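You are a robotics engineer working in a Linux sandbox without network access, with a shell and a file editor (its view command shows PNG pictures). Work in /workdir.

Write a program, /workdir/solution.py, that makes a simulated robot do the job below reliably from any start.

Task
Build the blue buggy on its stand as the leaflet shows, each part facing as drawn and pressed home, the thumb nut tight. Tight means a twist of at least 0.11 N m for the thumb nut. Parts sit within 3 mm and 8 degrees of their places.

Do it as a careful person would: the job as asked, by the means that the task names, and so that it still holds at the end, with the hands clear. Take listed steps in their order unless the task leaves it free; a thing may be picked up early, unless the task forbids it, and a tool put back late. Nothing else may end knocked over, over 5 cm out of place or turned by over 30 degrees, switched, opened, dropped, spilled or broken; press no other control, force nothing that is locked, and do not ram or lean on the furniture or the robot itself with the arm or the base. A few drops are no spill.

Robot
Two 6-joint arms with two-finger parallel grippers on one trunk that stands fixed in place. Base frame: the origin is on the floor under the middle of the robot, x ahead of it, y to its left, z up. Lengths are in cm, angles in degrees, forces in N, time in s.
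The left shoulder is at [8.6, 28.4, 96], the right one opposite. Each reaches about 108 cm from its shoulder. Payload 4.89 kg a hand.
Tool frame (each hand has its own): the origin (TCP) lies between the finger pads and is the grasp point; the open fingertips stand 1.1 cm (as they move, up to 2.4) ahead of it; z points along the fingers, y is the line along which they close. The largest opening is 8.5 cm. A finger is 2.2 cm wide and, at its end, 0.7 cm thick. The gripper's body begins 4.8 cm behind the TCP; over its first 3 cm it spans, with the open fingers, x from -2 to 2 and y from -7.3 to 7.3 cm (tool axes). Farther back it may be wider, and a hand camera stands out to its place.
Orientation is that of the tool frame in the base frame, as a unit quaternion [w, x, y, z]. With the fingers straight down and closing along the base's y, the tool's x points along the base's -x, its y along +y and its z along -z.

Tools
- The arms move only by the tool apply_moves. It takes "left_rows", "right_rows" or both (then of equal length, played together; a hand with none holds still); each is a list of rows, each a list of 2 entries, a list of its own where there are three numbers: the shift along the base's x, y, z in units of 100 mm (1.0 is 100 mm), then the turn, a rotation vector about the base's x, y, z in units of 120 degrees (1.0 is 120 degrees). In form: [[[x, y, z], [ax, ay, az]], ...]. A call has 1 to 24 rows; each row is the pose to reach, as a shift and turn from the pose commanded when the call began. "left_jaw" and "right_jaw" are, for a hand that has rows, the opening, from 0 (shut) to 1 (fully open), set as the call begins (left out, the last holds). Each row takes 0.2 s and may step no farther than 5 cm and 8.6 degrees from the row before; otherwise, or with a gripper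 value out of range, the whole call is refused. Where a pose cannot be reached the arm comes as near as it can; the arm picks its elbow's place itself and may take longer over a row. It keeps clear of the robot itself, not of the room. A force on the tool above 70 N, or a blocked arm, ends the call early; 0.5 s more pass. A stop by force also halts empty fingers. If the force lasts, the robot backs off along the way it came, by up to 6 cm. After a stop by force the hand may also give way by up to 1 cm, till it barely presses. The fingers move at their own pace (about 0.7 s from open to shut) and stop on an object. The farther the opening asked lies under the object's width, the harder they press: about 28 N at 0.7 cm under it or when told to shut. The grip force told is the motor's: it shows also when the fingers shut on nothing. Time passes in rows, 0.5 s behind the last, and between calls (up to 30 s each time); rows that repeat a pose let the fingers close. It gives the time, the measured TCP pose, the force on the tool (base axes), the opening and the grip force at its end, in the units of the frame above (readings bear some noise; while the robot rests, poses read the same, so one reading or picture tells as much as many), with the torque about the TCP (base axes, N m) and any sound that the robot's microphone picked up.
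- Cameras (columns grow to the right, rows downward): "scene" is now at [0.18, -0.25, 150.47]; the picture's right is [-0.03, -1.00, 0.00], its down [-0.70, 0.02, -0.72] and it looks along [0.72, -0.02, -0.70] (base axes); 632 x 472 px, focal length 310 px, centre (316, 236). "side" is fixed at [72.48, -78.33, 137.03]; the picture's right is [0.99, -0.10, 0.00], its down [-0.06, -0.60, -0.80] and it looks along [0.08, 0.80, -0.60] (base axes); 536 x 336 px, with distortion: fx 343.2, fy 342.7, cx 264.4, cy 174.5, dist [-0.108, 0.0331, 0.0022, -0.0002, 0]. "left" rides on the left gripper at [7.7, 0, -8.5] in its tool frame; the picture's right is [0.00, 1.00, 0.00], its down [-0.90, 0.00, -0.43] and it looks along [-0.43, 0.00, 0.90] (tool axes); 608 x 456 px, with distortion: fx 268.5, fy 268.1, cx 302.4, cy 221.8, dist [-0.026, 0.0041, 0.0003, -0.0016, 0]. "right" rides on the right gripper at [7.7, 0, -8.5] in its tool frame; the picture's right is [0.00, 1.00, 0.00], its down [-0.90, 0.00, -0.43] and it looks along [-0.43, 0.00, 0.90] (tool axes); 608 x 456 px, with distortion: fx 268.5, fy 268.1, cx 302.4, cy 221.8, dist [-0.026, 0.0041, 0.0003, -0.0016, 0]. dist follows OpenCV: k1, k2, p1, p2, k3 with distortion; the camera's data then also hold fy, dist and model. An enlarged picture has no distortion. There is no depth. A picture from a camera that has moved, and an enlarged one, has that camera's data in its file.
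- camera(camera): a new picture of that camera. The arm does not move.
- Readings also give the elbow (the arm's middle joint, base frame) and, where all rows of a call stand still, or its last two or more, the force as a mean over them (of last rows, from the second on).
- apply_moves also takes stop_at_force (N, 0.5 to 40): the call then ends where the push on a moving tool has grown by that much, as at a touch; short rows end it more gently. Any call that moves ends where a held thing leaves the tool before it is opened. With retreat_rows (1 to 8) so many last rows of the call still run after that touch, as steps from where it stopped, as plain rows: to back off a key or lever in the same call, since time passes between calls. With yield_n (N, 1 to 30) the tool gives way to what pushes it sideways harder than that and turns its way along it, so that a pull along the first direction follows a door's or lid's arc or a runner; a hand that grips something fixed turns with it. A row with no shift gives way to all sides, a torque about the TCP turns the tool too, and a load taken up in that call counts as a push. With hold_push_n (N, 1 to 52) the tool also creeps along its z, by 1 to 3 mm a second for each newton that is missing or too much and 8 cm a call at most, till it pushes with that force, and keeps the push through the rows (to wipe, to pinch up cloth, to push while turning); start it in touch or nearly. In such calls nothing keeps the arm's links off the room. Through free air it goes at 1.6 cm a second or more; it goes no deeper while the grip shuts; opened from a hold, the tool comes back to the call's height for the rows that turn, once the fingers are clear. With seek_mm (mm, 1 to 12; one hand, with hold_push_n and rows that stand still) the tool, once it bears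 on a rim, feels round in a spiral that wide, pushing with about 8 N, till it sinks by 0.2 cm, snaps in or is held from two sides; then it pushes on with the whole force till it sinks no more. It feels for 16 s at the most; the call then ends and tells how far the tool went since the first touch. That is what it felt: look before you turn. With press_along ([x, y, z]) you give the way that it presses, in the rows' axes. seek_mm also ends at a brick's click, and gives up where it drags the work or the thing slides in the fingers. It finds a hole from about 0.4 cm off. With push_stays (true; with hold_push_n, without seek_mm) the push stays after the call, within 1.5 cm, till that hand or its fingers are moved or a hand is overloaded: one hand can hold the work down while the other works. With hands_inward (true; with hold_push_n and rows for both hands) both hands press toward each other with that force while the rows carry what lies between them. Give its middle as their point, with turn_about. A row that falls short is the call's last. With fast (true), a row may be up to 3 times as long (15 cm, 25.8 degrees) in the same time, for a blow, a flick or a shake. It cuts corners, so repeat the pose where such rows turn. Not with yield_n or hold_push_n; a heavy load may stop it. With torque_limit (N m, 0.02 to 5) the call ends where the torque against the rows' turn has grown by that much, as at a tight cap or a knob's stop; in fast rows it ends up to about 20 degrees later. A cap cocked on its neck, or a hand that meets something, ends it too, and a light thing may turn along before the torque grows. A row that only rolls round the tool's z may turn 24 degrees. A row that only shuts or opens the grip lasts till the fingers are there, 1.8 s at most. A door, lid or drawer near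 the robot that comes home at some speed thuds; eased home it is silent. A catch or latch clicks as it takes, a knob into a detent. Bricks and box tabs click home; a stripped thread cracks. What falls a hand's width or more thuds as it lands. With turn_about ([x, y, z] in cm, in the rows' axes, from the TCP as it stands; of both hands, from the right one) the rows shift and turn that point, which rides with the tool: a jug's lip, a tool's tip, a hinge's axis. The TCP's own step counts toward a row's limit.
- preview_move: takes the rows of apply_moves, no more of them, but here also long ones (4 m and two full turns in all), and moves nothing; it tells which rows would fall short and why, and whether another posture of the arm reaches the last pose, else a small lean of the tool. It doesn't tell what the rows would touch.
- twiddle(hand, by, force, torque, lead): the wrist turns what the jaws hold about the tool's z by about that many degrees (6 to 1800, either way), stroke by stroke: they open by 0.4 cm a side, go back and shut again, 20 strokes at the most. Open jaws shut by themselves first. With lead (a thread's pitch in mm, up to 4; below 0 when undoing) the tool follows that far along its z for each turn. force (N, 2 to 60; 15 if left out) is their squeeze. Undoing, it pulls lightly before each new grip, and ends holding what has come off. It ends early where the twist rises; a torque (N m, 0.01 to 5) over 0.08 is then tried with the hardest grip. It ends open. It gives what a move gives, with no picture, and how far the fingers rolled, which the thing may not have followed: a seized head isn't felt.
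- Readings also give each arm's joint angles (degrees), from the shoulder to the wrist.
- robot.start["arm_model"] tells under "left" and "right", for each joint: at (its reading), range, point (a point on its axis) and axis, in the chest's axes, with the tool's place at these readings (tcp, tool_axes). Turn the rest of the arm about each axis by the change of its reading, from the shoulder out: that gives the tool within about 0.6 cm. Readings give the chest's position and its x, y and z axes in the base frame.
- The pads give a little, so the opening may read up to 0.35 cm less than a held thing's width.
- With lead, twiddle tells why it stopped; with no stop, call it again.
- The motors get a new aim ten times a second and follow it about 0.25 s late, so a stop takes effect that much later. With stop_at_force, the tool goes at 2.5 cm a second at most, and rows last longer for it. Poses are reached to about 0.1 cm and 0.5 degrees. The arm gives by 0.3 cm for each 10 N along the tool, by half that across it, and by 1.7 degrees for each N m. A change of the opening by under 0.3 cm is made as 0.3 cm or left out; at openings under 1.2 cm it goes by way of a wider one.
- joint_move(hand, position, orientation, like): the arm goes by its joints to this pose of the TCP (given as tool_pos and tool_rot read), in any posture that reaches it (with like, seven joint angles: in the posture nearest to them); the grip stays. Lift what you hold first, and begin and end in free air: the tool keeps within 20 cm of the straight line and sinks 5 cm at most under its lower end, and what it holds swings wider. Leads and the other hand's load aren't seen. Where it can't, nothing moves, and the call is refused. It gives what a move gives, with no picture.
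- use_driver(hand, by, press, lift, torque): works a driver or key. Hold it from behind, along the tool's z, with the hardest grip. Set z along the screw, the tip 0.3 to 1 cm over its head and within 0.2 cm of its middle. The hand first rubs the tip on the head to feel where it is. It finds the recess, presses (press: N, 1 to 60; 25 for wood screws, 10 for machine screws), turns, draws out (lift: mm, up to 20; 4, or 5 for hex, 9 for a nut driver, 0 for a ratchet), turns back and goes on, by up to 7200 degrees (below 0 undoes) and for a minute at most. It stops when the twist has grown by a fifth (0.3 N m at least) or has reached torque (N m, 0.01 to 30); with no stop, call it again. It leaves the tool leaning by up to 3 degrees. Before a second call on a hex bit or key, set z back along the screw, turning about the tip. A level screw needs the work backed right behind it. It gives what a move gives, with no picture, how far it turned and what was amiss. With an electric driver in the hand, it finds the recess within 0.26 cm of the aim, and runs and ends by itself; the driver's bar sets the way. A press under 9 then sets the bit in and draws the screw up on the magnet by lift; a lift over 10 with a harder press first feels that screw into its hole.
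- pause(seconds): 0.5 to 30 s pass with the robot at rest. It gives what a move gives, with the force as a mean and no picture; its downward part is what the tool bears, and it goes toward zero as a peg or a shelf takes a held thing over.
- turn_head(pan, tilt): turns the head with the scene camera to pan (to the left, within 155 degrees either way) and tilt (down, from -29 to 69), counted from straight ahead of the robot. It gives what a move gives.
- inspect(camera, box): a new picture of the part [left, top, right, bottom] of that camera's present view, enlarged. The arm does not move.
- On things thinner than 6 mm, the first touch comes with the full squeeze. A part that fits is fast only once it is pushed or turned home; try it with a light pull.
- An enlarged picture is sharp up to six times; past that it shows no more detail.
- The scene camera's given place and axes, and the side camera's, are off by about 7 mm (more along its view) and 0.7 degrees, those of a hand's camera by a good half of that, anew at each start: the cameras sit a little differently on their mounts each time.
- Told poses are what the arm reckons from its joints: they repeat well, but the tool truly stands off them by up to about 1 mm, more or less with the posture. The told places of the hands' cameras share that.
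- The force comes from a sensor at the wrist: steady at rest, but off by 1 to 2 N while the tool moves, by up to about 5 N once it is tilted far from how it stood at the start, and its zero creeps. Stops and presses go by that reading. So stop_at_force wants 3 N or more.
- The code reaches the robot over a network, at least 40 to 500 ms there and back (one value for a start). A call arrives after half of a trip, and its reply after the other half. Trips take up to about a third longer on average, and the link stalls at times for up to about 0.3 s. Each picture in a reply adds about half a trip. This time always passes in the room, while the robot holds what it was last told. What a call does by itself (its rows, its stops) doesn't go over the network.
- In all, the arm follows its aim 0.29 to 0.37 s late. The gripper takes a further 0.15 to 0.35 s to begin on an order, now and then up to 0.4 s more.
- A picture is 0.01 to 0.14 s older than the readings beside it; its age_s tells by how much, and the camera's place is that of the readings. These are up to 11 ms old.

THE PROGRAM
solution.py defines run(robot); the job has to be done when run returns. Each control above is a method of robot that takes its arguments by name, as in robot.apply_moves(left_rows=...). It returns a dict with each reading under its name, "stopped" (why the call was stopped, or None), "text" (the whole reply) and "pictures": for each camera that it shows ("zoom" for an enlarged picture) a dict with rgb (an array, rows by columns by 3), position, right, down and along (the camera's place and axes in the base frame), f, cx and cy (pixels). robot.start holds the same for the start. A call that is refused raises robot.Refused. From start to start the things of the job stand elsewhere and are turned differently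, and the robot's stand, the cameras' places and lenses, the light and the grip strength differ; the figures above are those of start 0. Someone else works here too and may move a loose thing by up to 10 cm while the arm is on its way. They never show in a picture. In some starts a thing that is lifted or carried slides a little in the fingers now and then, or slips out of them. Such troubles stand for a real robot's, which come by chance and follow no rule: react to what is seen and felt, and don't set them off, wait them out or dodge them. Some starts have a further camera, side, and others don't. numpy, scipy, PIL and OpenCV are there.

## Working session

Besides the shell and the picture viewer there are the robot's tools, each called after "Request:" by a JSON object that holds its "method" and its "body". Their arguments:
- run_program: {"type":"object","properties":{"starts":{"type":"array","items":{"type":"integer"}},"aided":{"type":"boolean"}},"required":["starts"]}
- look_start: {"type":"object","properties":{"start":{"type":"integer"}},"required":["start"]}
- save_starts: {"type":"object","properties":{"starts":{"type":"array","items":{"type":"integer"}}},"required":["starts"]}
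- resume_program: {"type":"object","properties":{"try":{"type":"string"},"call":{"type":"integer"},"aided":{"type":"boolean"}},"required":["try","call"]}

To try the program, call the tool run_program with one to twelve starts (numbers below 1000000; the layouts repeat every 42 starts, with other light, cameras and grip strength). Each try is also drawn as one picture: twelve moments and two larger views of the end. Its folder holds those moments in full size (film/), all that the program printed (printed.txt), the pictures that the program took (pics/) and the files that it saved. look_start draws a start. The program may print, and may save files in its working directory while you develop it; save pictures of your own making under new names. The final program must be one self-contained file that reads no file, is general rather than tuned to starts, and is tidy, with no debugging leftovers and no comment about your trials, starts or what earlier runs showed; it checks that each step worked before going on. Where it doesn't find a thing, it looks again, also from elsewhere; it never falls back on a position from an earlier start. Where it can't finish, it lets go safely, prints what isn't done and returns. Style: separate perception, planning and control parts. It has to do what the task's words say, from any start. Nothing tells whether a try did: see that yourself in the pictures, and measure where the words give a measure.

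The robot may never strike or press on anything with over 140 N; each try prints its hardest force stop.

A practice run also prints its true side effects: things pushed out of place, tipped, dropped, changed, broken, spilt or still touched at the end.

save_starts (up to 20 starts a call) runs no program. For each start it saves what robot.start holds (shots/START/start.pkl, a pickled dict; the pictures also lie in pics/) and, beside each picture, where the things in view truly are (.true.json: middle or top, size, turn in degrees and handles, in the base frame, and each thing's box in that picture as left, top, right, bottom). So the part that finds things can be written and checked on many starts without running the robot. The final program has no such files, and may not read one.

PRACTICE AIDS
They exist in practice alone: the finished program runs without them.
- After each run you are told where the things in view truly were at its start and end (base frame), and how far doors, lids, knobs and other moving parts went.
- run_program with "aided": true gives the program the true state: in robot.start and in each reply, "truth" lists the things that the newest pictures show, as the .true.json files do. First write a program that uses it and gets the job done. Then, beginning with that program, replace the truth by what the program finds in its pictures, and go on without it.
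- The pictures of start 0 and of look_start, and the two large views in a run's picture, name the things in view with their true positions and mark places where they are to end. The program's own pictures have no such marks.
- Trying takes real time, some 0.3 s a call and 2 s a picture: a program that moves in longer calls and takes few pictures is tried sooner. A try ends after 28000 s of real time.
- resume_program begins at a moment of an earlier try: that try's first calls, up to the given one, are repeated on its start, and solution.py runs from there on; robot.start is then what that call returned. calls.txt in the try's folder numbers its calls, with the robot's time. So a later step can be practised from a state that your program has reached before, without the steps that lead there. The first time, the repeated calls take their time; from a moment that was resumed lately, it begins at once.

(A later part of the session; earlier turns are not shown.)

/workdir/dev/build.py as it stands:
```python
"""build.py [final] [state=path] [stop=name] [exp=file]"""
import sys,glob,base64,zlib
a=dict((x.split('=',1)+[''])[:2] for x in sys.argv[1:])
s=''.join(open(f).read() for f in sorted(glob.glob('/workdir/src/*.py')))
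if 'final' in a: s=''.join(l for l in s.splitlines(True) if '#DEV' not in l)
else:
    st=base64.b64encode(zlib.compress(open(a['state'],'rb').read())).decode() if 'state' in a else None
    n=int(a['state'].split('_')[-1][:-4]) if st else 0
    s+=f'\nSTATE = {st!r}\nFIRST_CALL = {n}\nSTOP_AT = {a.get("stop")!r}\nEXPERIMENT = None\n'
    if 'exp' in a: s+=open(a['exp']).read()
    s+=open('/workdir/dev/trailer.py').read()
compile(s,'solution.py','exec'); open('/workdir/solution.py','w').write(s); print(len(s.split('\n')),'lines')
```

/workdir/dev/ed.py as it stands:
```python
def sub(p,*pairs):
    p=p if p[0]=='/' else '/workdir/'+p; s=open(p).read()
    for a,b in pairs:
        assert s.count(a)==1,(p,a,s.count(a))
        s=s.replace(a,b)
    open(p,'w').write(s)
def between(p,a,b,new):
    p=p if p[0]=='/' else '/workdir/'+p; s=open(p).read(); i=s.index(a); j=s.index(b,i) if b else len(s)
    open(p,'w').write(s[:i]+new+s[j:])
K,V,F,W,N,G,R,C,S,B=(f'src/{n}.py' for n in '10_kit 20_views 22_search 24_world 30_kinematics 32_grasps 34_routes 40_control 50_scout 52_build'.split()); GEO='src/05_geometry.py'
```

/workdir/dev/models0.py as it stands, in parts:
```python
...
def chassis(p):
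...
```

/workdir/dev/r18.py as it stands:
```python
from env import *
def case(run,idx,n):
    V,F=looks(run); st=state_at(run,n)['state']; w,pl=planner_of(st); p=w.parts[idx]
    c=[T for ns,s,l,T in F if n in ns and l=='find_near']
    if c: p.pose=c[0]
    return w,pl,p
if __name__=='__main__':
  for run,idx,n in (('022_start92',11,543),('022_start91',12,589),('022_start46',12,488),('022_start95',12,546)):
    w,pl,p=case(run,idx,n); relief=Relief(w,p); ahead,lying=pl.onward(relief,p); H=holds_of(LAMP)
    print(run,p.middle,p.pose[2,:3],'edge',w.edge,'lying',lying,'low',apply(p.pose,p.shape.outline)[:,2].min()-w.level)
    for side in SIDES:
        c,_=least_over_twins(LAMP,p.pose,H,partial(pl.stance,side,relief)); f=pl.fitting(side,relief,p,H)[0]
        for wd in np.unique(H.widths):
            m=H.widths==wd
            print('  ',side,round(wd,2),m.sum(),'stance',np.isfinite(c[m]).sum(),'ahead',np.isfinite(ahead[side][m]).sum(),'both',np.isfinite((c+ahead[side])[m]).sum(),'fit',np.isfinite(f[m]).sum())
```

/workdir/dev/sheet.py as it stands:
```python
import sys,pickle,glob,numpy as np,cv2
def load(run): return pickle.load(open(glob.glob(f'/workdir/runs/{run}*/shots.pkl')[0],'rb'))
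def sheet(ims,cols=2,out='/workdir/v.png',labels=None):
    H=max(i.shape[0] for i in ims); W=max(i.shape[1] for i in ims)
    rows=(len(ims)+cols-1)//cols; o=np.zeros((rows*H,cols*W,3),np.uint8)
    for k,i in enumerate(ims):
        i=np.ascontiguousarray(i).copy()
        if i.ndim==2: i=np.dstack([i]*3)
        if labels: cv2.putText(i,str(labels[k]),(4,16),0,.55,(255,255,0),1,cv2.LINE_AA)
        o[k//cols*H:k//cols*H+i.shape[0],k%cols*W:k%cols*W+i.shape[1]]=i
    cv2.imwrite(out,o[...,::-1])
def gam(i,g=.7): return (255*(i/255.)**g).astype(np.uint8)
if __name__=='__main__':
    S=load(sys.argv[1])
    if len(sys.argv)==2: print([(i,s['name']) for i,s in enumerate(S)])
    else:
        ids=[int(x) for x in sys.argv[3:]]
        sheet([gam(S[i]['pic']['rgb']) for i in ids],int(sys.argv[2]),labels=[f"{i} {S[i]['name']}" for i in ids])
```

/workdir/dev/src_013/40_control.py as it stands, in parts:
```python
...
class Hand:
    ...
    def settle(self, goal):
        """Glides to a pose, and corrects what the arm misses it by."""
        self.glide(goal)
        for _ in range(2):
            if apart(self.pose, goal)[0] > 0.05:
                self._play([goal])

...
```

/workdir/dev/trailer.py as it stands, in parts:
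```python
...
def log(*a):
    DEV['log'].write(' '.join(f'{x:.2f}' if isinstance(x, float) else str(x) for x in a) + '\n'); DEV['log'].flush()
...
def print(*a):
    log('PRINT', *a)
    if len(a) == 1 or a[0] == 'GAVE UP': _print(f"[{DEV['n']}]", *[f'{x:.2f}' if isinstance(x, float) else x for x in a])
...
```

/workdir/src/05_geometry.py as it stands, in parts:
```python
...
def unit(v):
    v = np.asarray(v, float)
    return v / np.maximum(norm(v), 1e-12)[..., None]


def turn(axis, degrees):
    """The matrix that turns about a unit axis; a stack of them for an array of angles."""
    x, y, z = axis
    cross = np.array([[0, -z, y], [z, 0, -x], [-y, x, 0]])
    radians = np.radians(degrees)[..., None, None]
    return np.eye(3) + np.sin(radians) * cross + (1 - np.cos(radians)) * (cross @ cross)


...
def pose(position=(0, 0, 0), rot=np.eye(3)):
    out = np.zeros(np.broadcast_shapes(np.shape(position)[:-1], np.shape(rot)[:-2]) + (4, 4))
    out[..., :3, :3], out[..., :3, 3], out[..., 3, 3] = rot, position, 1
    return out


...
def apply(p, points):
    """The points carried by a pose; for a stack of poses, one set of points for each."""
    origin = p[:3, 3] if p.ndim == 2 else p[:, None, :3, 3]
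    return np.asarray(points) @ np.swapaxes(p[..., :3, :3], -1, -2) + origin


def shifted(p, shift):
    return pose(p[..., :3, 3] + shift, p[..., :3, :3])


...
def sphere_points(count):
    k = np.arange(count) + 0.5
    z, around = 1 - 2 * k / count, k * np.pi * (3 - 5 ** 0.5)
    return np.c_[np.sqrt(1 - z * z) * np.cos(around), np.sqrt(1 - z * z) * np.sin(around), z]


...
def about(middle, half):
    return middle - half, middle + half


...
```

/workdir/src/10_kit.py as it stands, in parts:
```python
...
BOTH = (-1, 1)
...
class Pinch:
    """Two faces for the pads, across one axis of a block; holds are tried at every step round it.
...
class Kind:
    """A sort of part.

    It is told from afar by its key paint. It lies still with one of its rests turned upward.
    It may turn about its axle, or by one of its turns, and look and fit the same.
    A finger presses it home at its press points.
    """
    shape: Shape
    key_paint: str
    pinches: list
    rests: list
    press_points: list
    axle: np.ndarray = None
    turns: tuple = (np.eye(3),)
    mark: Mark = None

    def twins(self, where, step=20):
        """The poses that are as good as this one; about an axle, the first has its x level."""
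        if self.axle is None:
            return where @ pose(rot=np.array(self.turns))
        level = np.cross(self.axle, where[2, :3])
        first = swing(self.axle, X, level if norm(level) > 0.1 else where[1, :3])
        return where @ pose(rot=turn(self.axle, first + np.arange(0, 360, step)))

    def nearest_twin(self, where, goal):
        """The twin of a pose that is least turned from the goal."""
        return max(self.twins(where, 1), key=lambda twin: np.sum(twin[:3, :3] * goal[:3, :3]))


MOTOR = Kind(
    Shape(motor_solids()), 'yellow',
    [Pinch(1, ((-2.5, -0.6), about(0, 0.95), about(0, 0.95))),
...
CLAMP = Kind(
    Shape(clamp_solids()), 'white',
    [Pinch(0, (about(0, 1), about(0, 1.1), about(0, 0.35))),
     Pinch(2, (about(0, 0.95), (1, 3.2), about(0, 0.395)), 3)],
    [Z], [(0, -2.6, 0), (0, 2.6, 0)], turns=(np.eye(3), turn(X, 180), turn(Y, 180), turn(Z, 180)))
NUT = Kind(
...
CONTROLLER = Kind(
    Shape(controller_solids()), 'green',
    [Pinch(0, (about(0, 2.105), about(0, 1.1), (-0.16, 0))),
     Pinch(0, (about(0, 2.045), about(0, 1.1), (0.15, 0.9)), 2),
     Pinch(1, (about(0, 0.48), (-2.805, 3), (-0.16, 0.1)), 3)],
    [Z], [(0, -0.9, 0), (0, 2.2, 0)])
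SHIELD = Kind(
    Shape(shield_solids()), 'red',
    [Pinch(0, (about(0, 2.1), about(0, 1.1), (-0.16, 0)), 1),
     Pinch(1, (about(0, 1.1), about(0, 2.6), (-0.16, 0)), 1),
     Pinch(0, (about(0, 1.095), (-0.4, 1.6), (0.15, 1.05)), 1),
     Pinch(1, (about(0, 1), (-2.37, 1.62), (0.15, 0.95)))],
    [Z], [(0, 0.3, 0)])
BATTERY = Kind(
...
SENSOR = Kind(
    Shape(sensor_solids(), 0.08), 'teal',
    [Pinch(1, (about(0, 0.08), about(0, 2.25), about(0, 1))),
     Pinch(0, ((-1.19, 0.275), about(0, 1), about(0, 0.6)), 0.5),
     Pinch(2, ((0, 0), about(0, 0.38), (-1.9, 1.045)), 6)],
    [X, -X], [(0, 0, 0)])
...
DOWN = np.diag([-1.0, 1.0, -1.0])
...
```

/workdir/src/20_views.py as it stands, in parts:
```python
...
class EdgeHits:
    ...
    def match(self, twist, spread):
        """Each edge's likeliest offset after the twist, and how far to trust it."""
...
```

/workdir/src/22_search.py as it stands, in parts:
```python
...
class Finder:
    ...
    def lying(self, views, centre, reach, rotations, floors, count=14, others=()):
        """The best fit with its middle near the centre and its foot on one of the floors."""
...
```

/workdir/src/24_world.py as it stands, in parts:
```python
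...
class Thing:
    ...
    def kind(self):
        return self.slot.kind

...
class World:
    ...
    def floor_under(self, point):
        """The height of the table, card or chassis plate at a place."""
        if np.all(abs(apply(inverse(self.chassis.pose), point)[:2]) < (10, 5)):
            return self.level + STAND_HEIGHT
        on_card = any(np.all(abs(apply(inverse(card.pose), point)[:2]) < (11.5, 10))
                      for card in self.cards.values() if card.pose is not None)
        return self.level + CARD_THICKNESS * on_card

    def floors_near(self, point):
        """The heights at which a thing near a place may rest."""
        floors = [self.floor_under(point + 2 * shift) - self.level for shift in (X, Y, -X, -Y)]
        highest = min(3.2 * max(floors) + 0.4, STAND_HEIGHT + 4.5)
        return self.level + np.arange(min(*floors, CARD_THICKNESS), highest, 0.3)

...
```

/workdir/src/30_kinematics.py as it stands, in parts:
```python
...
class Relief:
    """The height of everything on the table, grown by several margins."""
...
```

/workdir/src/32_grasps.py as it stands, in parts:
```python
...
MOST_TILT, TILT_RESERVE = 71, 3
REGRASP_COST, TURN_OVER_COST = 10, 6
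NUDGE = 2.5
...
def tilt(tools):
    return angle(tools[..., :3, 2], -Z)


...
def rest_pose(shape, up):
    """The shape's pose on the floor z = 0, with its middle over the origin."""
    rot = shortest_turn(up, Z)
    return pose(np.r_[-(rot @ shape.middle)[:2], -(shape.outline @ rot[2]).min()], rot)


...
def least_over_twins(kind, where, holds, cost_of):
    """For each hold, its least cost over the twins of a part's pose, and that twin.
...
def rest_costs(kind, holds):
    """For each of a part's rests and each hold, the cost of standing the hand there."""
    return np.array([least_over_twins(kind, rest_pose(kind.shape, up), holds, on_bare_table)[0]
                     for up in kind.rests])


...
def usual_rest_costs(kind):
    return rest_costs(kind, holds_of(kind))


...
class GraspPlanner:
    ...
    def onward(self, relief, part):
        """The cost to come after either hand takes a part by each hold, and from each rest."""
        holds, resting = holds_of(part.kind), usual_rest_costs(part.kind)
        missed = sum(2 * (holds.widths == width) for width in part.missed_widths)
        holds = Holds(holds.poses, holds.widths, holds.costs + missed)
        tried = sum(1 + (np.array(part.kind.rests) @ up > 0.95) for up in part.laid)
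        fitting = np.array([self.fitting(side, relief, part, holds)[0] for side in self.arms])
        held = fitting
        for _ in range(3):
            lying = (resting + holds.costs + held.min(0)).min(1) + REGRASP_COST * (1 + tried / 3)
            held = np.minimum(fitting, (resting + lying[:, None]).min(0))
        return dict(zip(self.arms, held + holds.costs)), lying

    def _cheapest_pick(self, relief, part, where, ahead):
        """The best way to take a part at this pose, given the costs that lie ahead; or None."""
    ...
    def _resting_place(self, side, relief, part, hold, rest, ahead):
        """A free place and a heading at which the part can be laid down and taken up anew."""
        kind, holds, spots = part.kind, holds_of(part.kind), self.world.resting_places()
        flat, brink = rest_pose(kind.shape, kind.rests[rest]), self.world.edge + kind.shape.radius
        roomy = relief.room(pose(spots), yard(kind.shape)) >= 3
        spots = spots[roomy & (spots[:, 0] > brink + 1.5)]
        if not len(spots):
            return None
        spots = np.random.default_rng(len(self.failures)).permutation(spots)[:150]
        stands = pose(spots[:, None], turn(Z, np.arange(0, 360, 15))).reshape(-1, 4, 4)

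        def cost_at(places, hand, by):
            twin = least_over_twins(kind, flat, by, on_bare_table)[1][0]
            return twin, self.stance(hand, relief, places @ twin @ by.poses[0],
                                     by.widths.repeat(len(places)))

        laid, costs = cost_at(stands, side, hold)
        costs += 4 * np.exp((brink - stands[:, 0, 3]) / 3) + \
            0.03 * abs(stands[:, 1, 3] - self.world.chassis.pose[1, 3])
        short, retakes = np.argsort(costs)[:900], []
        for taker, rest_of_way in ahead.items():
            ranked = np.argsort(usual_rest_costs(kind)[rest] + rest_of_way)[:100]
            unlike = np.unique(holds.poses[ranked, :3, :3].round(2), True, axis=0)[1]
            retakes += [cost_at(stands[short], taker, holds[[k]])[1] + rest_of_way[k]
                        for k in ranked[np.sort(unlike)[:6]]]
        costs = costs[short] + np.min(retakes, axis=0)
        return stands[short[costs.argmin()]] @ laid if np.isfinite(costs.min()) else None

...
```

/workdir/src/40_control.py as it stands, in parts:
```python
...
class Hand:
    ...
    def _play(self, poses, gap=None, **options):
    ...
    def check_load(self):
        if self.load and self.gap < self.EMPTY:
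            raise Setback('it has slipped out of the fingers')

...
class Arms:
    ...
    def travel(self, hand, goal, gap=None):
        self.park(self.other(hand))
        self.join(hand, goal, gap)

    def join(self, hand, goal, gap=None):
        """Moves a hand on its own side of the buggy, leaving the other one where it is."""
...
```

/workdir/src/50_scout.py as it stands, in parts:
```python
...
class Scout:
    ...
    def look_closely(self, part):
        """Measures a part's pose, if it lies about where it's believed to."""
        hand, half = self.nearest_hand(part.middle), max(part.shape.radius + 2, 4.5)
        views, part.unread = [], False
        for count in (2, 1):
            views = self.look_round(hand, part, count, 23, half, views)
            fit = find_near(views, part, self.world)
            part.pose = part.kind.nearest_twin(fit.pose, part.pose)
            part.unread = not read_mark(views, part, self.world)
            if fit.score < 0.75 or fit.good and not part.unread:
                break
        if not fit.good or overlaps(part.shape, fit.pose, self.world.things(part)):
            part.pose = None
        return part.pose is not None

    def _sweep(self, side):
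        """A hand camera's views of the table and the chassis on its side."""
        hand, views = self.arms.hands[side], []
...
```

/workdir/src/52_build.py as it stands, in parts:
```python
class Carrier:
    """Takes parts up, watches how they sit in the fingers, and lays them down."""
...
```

```bash
cd /workdir/dev && cat > r36.py <<'E'
from r18 import *
def stable(shape):
    """stable rests with quasi-static drop probabilities"""
    com=np.average([s.corners.mean(0) for s in shape.solids],0,[h.volume+h.area*s.rounding for h,s in zip(shape.hulls,shape.solids)])
    P=shape.outline-com; U=sphere_points(1500); rng=np.random.default_rng(0)
    h=lambda u:-(u@P.T).min(-1)
    for it in range(260):
        st=0.12*0.985**it
        C=unit(U[:,None]+st*rng.normal(size=(len(U),8,3))); C=np.concatenate([U[:,None],C],1); U=C[np.arange(len(U)),h(C).argmin(1)]
    out=[]
    for u in U:
        for o in out:
            if o[0]@u>0.985: o[1]+=1;break
        else: out.append([u,1])
    return sorted([(u,n/len(U)) for u,n in out if n>8],key=lambda o:-o[1])
if __name__=='__main__':
  run='027_start215'
  for idx,n in [(int(a.split(':')[0]),int(a.split(':')[1])) for a in sys.argv[1:]]:
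    w,pl,p=case(run,idx,n)
    for q in w.parts:
        if not q.fitted and q is not p: q.pose=None
    relief=Relief(w,p); ahead,lying=pl.onward(relief,p); rng=np.random.default_rng(1); seen=[]
    for up,pr in stable(p.shape):
        if p.kind.axle is not None:
            if any(abs(up@p.kind.axle-s)<0.05 for s in seen): continue
            seen.append(up@p.kind.axle)
        cs=[]
        for x,y in ((70,12),(72,-34),(90,36),(98,-8),(70,-10),(82,-33),(86,37),(74,34)):
            if w.floor_under(np.array([x,y,0.]))>w.level+1: continue
            p.pose=pose((x,y,w.floor_under(np.array([x,y,0.]))),turn(Z,rng.uniform(0,360)))@rest_pose(p.shape,up)
            k=pl._cheapest_pick(relief,p,p.pose,ahead); cs.append(round(k.cost) if k else '-')
        print(p.slot.name,up.round(2),round(pr,2),*cs,flush=True)
E
grep "===== install" ../runs/027_start215/log.txt | awk '{print $(NF-2)}' | tr '\n' ' '; (timeout 560 python3 r36.py 1:130 2:160 3:180 5:260 6:280 > /tmp/a.txt 2>&1 &); timeout 560 python3 r36.py 7:300 8:330 9:400 10:500 12:780; sleep 5; cat /tmp/a.txt
```

```text
104 129 154 176 209 241 274 299 326 413 481 728 755 driver shield [ 0.  0. -1.] 0.66 - - - - - - - -
driver shield [0. 0. 1.] 0.34 1 1 1 14 1 1 1 2
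battery pack [-1. -0.  0.] 0.33 15 20 24 27 26 22 20 14
battery pack [ 1. -0.  0.] 0.32 20 19 20 32 20 20 20 22
battery pack [ 0. -0. -1.] 0.15 29 29 30 42 32 29 33 30
battery pack [-0.  0.  1.] 0.13 5 5 7 17 5 5 6 5
battery pack [0.   1.   0.02] 0.04 11 18 12 18 18 18 20 11
battery pack [-0. -1. -0.] 0.03 20 12 23 20 21 11 18 19
receiver [-1.  0.  0.] 0.32 14 14 25 27 13 22 24 13
receiver [ 1. -0.  0.] 0.32 46 46 46 49 46 46 47 46
receiver [ 0. -0. -1.] 0.19 41 30 40 42 30 31 30 30
receiver [-0.  1. -0.] 0.09 34 35 45 46 34 35 44 34
receiver [ 0. -1. -0.] 0.08 38 35 44 44 34 44 41 35
distance sensor [ 1. -0.  0.] 0.44 24 12 23 26 24 24 23 24
distance sensor [-1.  0.  0.] 0.37 26 52 26 - 26 26 26 26
distance sensor [ 0.21  0.   -0.98] 0.17 25 25 25 - 26 25 37 26
distance sensor [ 0.13 -0.99  0.  ] 0.01 9 12 31 14 8 9 16 8
distance sensor [ 0.13  0.99 -0.  ] 0.01 9 9 11 10 9 9 13 8
left lamp [ 0.   -0.97  0.22] 0.31 20 10 10 24 10 10 16 10
left lamp [0.   0.97 0.22] 0.31 16 8 10 27 16 10 19 10
left lamp [-1.  0.  0.] 0.18 14 10 16 27 12 12 12 15
left lamp [ 1. -0.  0.] 0.14 13 16 23 - 15 17 22 14
left lamp [0.93 0.06 0.37] 0.06 18 12 16 22 10 16 17 10
left motor [ 0. -0. -1.] 0.31 3 3 3 17 3 3 3 3
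left motor [0. 0. 1.] 0.31 47 36 36 48 42 38 46 36
left motor [ 0. -1. -0.] 0.28 32 20 30 34 20 30 21 20
left motor [ 0.29  0.96 -0.  ] 0.05 23 27 - 24 23 26 23 23
left motor [-1. -0.  0.] 0.03 9 11 33 18 10 25 21 11
left motor [-0.85  0.53  0.  ] 0.01 14 13 51 12 13 52 - 19
motor clamp [-0. -0.  1.] 0.38 - 8 8 13 8 8 8 8
motor clamp [-0.  0. -1.] 0.38 - 14 14 - 14 14 14 14
motor clamp [ 1. -0.  0.] 0.12 - - - - - - - -
motor clamp [-1. -0.  0.] 0.11 - - - - - - - -
thumb nut [-0.  0. -1.] 0.27 38 38 38 39 38 38 38 38
```

```bash
cd /workdir/dev && cat /tmp/a.txt | tail -n +11; python3 - <<'E'
from ed import *
sub(K,('''    It is told from afar by its key paint. It lies still with one of its rests turned upward.
    It may turn about its axle, or by one of its turns, and look and fit the same.
''','''    It is told from afar by its key paint. It can be let go with one of its rests turned upward:
    it lies still that way, or tips over onto its base.
    It may turn about its axle, or by one of its turns, and look and fit the same.
'''),
('''    [Z], [(0, -2.6, 0), (0, 2.6, 0)], turns=''','''    [Z, turn(Y, 55) @ Z], [(0, -2.6, 0), (0, 2.6, 0)],
    turns='''),
('''    [Z], [(0, -0.9, 0), (0, 2.2, 0)])''','''    [Z, *ON_EDGE], [(0, -0.9, 0), (0, 2.2, 0)])'''),
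('''    [Z], [(0, 0.3, 0)])''','''    [Z, *ON_EDGE], [(0, 0.3, 0)])'''),
('''MOTOR = Kind(
''','''ON_EDGE = turn(X, [-66, 66]) @ Z
MOTOR = Kind(
'''),
('''     Pinch(2, ((0, 0), about(0, 0.38), (-1.9, 1.045)), 6)],''','''     Pinch(1, ((-1.19, -0.25), about(0, 2.095), (0, 0)), 3),
     Pinch(2, ((0, 0), about(0, 0.38), (-1.9, 1.045)), 6)],'''))
sub(W,('''    def floors_near(self, point):''','''    def settle(self, part):
        """Raises a part out of the floor, if it has been measured a little too low."""
        foot = min(apply(part.pose, part.shape.outline), key=lambda point: point[2])
        depth = self.floor_under(foot) - foot[2]
        if 0 < depth < 0.2:
            part.pose = shifted(part.pose, depth * Z)

    def floors_near(self, point):'''))
sub(S,('''            part.pose = None
        return part.pose is not None
''','''            part.pose = None
            return False
        self.world.settle(part)
        return True
'''))
sub(G,('''            10 * sum(way @ blocked > 0.8 for blocked in part.blocked_ways) + \\
''','''            10 * sum(way @ blocked > 0.8 for blocked in part.blocked_ways) + \\
            0.5 * way[0] * max(foot[0] - self.world.chassis.pose[0, 3], 0) + \\
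'''))
E
(timeout 500 python3 r36.py 2:160 6:280 5:260 > /tmp/a.txt 2>&1 &); timeout 500 python3 r36.py 7:300 10:500 3:180; sleep 20; cat /tmp/a.txt
```

```text
thumb nut [-0.  0. -1.] 0.27 38 38 38 39 38 38 38 38
thumb nut [-0.  0.  1.] 0.26 10 5 5 16 5 5 5 5
thumb nut [-0.38 -0.92  0.  ] 0.02 22 18 18 19 18 19 18 18
thumb nut [0.7  0.11 0.7 ] 0.01 8 8 17 21 8 11 16 8
left wheel [-0.  1. -0.] 0.41 15 15 15 16 15 15 15 15
left wheel [-0. -1. -0.] 0.33 7 11 8 16 8 15 8 8
driver shield [ 0.  0. -1.] 0.66 28 25 25 25 23 25 - 25
driver shield [0. 0. 1.] 0.34 1 1 1 14 1 1 1 2
distance sensor [ 1. -0.  0.] 0.44 24 12 23 26 24 24 23 24
distance sensor [-1.  0.  0.] 0.37 16 17 16 29 19 16 20 19
distance sensor [ 0.21  0.   -0.98] 0.17 25 25 25 - 26 25 37 26
distance sensor [ 0.13 -0.99  0.  ] 0.01 9 12 31 14 8 9 16 8
distance sensor [ 0.13  0.99 -0.  ] 0.01 9 9 11 10 9 9 13 8
thumb nut [-0.  0. -1.] 0.27 38 38 38 39 38 38 38 38
thumb nut [-0.  0.  1.] 0.26 10 5 5 16 5 5 5 5
thumb nut [-0.38 -0.92  0.  ] 0.02 22 18 18 19 18 19 18 18
thumb nut [0.7  0.11 0.7 ] 0.01 8 8 17 21 8 11 16 8
motor clamp [-0. -0.  1.] 0.38 - 8 8 13 8 8 8 8
motor clamp [-0.  0. -1.] 0.38 - 14 14 - 14 14 14 14
motor clamp [ 1. -0.  0.] 0.12 - - - - - - - -
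motor clamp [-1. -0.  0.] 0.11 - - - - - - - -
controller [-0.  0.  1.] 0.48 15 7 7 13 8 7 7 7
controller [ 0.  0. -1.] 0.44 26 25 28 - 32 27 - 26
controller [-1.   -0.   -0.07] 0.04 21 21 25 - 27 22 22 28
controller [ 1.   -0.   -0.07] 0.04 - - - - - - - -
left wheel [-0.  1. -0.] 0.41 15 15 15 16 15 15 15 15
left wheel [-0. -1. -0.] 0.33 7 11 8 16 8 15 8 8
left wheel [-0.63  0.    0.77] 0.01 3 8 3 13 4 13 3 3
left wheel [-0.63  0.    0.77] 0.01 3 8 3 13 4 13 3 3
controller [-0.  0.  1.] 0.48 15 7 7 13 8 7 7 7
controller [ 0.  0. -1.] 0.44 - - - - - - - -
controller [-1.   -0.   -0.07] 0.04 21 21 25 - 27 22 22 28
controller [ 1.   -0.   -0.07] 0.04 - - - - - - - -
```

```bash
cd /workdir/dev && python3 - <<'E'
from ed import *
sub(K,('''    It is told from afar by its key paint. It can be let go with one of its rests turned upward:
    it lies still that way, or tips over onto its base.
''','''    It is told from afar by its key paint. It lies still with one of its rests turned upward,
    and let go with one of its leans turned upward, it tips over onto the first rest.
'''),
('''    mark: Mark = None

''','''    mark: Mark = None
    leans: tuple = ()

    @property
    def ups(self):
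        """The directions that may be turned upward when it is let go."""
        return np.array([*self.rests, *self.leans])

'''),
('''    [Z, turn(Y, 55) @ Z], [(0, -2.6, 0), (0, 2.6, 0)],
''','''    [Z], [(0, -2.6, 0), (0, 2.6, 0)], leans=(turn(Y, 55) @ Z,),
'''),
('''    [Z, *ON_EDGE], [(0, -0.9, 0), (0, 2.2, 0)])''','''    [Z], [(0, -0.9, 0), (0, 2.2, 0)],
    leans=tuple(turn(axis, 66 * s) @ Z for axis in (X, Y) for s in BOTH))'''),
('''    [Z, *ON_EDGE], [(0, 0.3, 0)])''','''    [Z], [(0, 0.3, 0)], leans=tuple(turn(X, 66 * s) @ Z for s in BOTH))'''),
('''ON_EDGE = turn(X, [-66, 66]) @ Z
''',''))
sub(G,('''    """For each of a part's rests and each hold, the cost of standing the hand there."""''','''    """For each of a part's rests and leans and each hold, the cost of standing the hand there."""'''),
('for up in kind.rests])','for up in kind.ups])'),
('(np.array(part.kind.rests) @ up > 0.95)','(part.kind.ups @ up > 0.95)'),
('''            lying = (resting + holds.costs + held.min(0)).min(1) + REGRASP_COST * (1 + tried / 3)
''','''            lying = (resting + holds.costs + held.min(0)).min(1)
            lying[len(part.kind.rests):] = lying[0] + TIPPING_COST
            lying += REGRASP_COST * (1 + tried / 3)
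'''),('REGRASP_COST, TURN_OVER_COST = 10, 6','REGRASP_COST, TURN_OVER_COST, TIPPING_COST = 10, 6, 5'),
('''        flat, brink = rest_pose(kind.shape, kind.rests[rest]), self.world.edge + kind.shape.radius
''','''        lies, brink = rest if rest < len(kind.rests) else 0, self.world.edge + kind.shape.radius
'''),
('''        def cost_at(places, hand, by):
            twin = least_over_twins(kind, flat, by, on_bare_table)[1][0]
''','''        def cost_at(places, up, hand, by):
            twin = least_over_twins(kind, rest_pose(kind.shape, up), by, on_bare_table)[1][0]
'''),('laid, costs = cost_at(stands, side, hold)','laid, costs = cost_at(stands, kind.ups[rest], side, hold)'),
('usual_rest_costs(kind)[rest] + rest_of_way','usual_rest_costs(kind)[lies] + rest_of_way'),
('''            retakes += [cost_at(stands[short], taker, holds[[k]])[1] + rest_of_way[k]
                        for k in''','''            retakes += [cost_at(stands[short], kind.ups[lies], taker, holds[[k]])[1] +
                        rest_of_way[k] for k in'''))
E
(timeout 500 python3 r36.py 2:160 > /tmp/b.txt 2>&1 &); timeout 500 python3 r36.py 6:280 7:300; cat /tmp/b.txt; awk 'length>100 && !/#DEV/' ../src/*.py
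```

```text
controller [-0.  0.  1.] 0.48 15 7 7 13 8 7 7 7
controller [ 0.  0. -1.] 0.44 31 29 32 40 33 31 39 31
controller [-1.   -0.   -0.07] 0.04 21 21 25 - 25 22 22 25
controller [ 1.   -0.   -0.07] 0.04 25 25 25 - 25 25 25 25
driver shield [ 0.  0. -1.] 0.66 28 25 25 26 24 26 - 26
driver shield [0. 0. 1.] 0.34 1 1 1 14 1 1 1 2
motor clamp [-0. -0.  1.] 0.38 - 8 8 13 8 8 8 8
motor clamp [-0.  0. -1.] 0.38 - 14 14 - 14 14 14 14
motor clamp [ 1. -0.  0.] 0.12 30 30 30 33 30 30 30 30
motor clamp [-1. -0.  0.] 0.11 36 36 36 38 36 36 36 36
```

```bash
cd /workdir/dev && cat > drops.py <<'E'
import sys,glob,re
for f in sorted(g for a in sys.argv[1:] for g in glob.glob(f'/workdir/runs/{a}_*/log.txt')):
    L=open(f).read().split('\n'); run=f.split('/')[-2].replace('_start','_')
    for i,l in enumerate(L):
        if l.startswith('PRINT') and ('slipped out' in l or 'left the tool' in l):
            name=l[6:].split(':')[0]; last=[m for m in L[:i] if re.match(r'#\d+ .*->',m)][-1]
            pos=re.search(r'-> \[([^]]*)\]',last).group(1); n=last.split()[0]
            j=next((k for k in range(i,len(L)) if 'PICK' in L[k] or '=====' in L[k]),len(L)-1); e=next((k for k in range(i,len(L)) if '=====' in L[k]),len(L)-1)
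            fit=[m for m in L[i:j] if 'find_near' in m]
            fit=re.search(r'n\d+ (\[.*?\] up \[.*?\])',fit[-1]).group(1) if fit else None
            fit=fit and ' '.join(f'{float(x):.1f}' for x in re.findall(r'-?\d+\.?\d*',fit))
            sb=[m.split(':',1)[-1].strip()[-22:] for m in L[i+1:e] if m.startswith('PRINT') and (':' in m or 'GAVE' in m)]
            sb={s:sb.count(s) for s in sb}
            print(run,n,name,'@',' '.join(f'{float(x):.0f}' for x in pos.split(',')),'->',fit,sb or '')
E
python3 drops.py 021 022 023 024 026 027 | cut -c1-170
```

```text
021_16 #432 receiver @ 73 -26 80 -> 71.1 -25.8 75.4 -1.0 0.0 -0.0 
021_50 #512 right lamp @ 75 -35 78 -> 76.1 -33.3 74.8 -0.0 1.0 0.2 
021_53 #321 driver shield @ 75 -22 86 -> 74.0 -25.3 75.4 0.0 -0.2 1.0 {' now the measured one)': 1}
021_53 #343 driver shield @ 74 -26 81 -> 73.6 -26.1 75.3 0.2 -0.0 1.0 
023_108 #564 left lamp @ 76 -13 88 -> 73.9 -10.9 75.3 0.0 1.0 0.2 
023_134 #508 right lamp @ 73 -33 80 -> 70.5 -35.4 74.8 1.0 0.0 0.0 
023_64 #564 left lamp @ 76 -11 88 -> 73.6 -14.5 75.0 -0.1 0.9 -0.3 
023_88 #313 driver shield @ 77 -29 86 -> 79.1 -34.0 75.8 -0.4 0.0 0.9 
024_127 #231 thumb nut @ 80 -16 87 -> 77.7 -10.8 75.2 -0.0 -0.0 -1.0 
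024_127 #495 battery pack @ 84 -19 89 -> 81.9 -18.7 75.9 -0.0 -0.0 1.0 {'ped out of the fingers': 1}
024_127 #509 battery pack @ 82 -18 89 -> 78.9 -16.0 75.5 -1.0 -0.0 -0.0 
024_134 #118 right motor @ 83 -10 86 -> 83.7 -21.4 75.8 0.1 0.1 -1.0 
024_147 #594 right lamp @ 70 -7 80 -> 67.1 9.7 74.8 -1.0 0.0 0.0 {'thing of another width': 1}
024_151 #648 left lamp @ 64 7 80 -> 70.5 8.2 74.6 0.0 1.0 0.2 
026_134 #379 receiver @ 77 -33 79 -> 78.4 -33.5 75.2 0.0 0.0 -1.0 
026_151 #141 left motor @ 84 13 86 -> 85.5 21.8 75.7 0.0 -0.0 -1.0 
026_172 #386 receiver @ 71 -38 80 -> 69.0 -35.1 75.3 -0.9 0.2 -0.4 
026_194 #323 battery pack @ 92 -18 81 -> 91.9 -17.8 75.8 1.0 -0.0 0.1 
026_194 #481 distance sensor @ 80 36 86 -> 99.0 44.9 74.7 1.0 0.0 -0.0 {'ped out of the fingers': 1}
026_194 #508 distance sensor @ 83 41 79 -> 87.3 43.8 74.7 1.0 -0.0 0.0 
027_215 #513 distance sensor @ 78 28 86 -> 86.6 37.9 74.6 -1.0 0.0 -0.0 {"ingers can't get at it": 18, "sor couldn't be put on": 1}
027_219 #134 left motor @ 82 14 86 -> 82.2 20.6 75.7 0.0 0.0 1.0 {' now the measured one)': 1}
027_219 #157 left motor @ 82 20 81 -> 82.4 19.2 75.5 0.1 0.2 1.0 
027_226 #509 receiver @ 71 -41 81 -> 70.7 -36.6 75.2 1.0 0.0 -0.0 
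```

```bash
cd /workdir && cat dev/x_bias.py | head -20; cat > dev/x_drop.py <<'E'

_carry0 = Carrier.carry
DROPPED, DROP_RNG = set(), []
def _carry_drop(self, hand, due=True):
    part = hand.load
    if not DROP_RNG: DROP_RNG.append(np.random.default_rng(int(abs(self.world.chassis.pose[:3, 3]).sum() * 1e5)))
    rng = DROP_RNG[0]
    if part not in DROPPED:
        DROPPED.add(part)
        if rng.random() < (1 if part.kind in (SHIELD, CONTROLLER, CLAMP, SENSOR) else 0.5):
            goal = shifted(hand.pose, rng.uniform(0, 0.55) * (self.world.goal(part) - part.pose)[:3, 3] * (1, 1, 0) + rng.uniform(2, 6) * Z)
            if tilt(goal) < 25 and rng.random() < 0.7:
                goal = shifted(goal @ pose(rot=turn(Y, -rng.uniform(35, 55))), 2 * Z)
            try: self.arms.travel(hand, goal)
            except Setback as e:
                hand.check_load()
            hand._play([hand.aim] * 2, hand.gap + 1.5); hand._play([hand.aim], 0)
            hand.check_load()
    return _carry0(self, hand, due)
Carrier.carry = _carry_drop
E
python3 dev/build.py exp=dev/x_drop.py; cd dev; python3 - <<'E'
from env import *
g=pose((70,0,90),DOWN)@pose(rot=turn(Y,-50)); print(g[:3,:3]@(7.7,0,-8.5), (pose((70,0,90),DOWN)@pose(rot=turn(Y,50)))[:3,:3]@(7.7,0,-8.5))
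E
```

```text
_lu = Fitter._line_up
_ins = Fitter.insert
BIAS = {}
def _insert(self, hand, where):
    part = hand.load
    BIAS['now'] = None
    if part.kind in (RECEIVER, SENSOR, LAMP, SHIELD) and part not in BIAS:
        rng = np.random.default_rng(int(abs(hand.pose[:3, 3]).sum() * 1000))
        BIAS[part] = BIAS['now'] = rng.choice([-1, 1]) * rng.uniform(0.2, 0.3) if part.kind is not LAMP or rng.random() < 0.5 else None
        print(f"BIAS {part.slot.name} {BIAS['now']}")
    return _ins(self, hand, where)
def _line_up(self, hand, place):
    c = _lu(self, hand, place)
    if BIAS['now']:
        s = (hand.pose @ hand.mount)[:3, 3] - hand.load.middle
        c = shifted(c, BIAS['now'] * unit(s * (1, 1, 0)))
    return c
Fitter.insert, Fitter._line_up = _insert, _line_up
3076 lines
[-11.46   0.    -0.43] [ 1.56  0.   11.36]
```

```bash
cd /workdir && sed -i 's/turn(Y, -rng.uniform(35, 55))/turn(Y, rng.uniform(35, 55))/' dev/x_drop.py && python3 dev/build.py exp=dev/x_drop.py
```

```text
3076 lines
```

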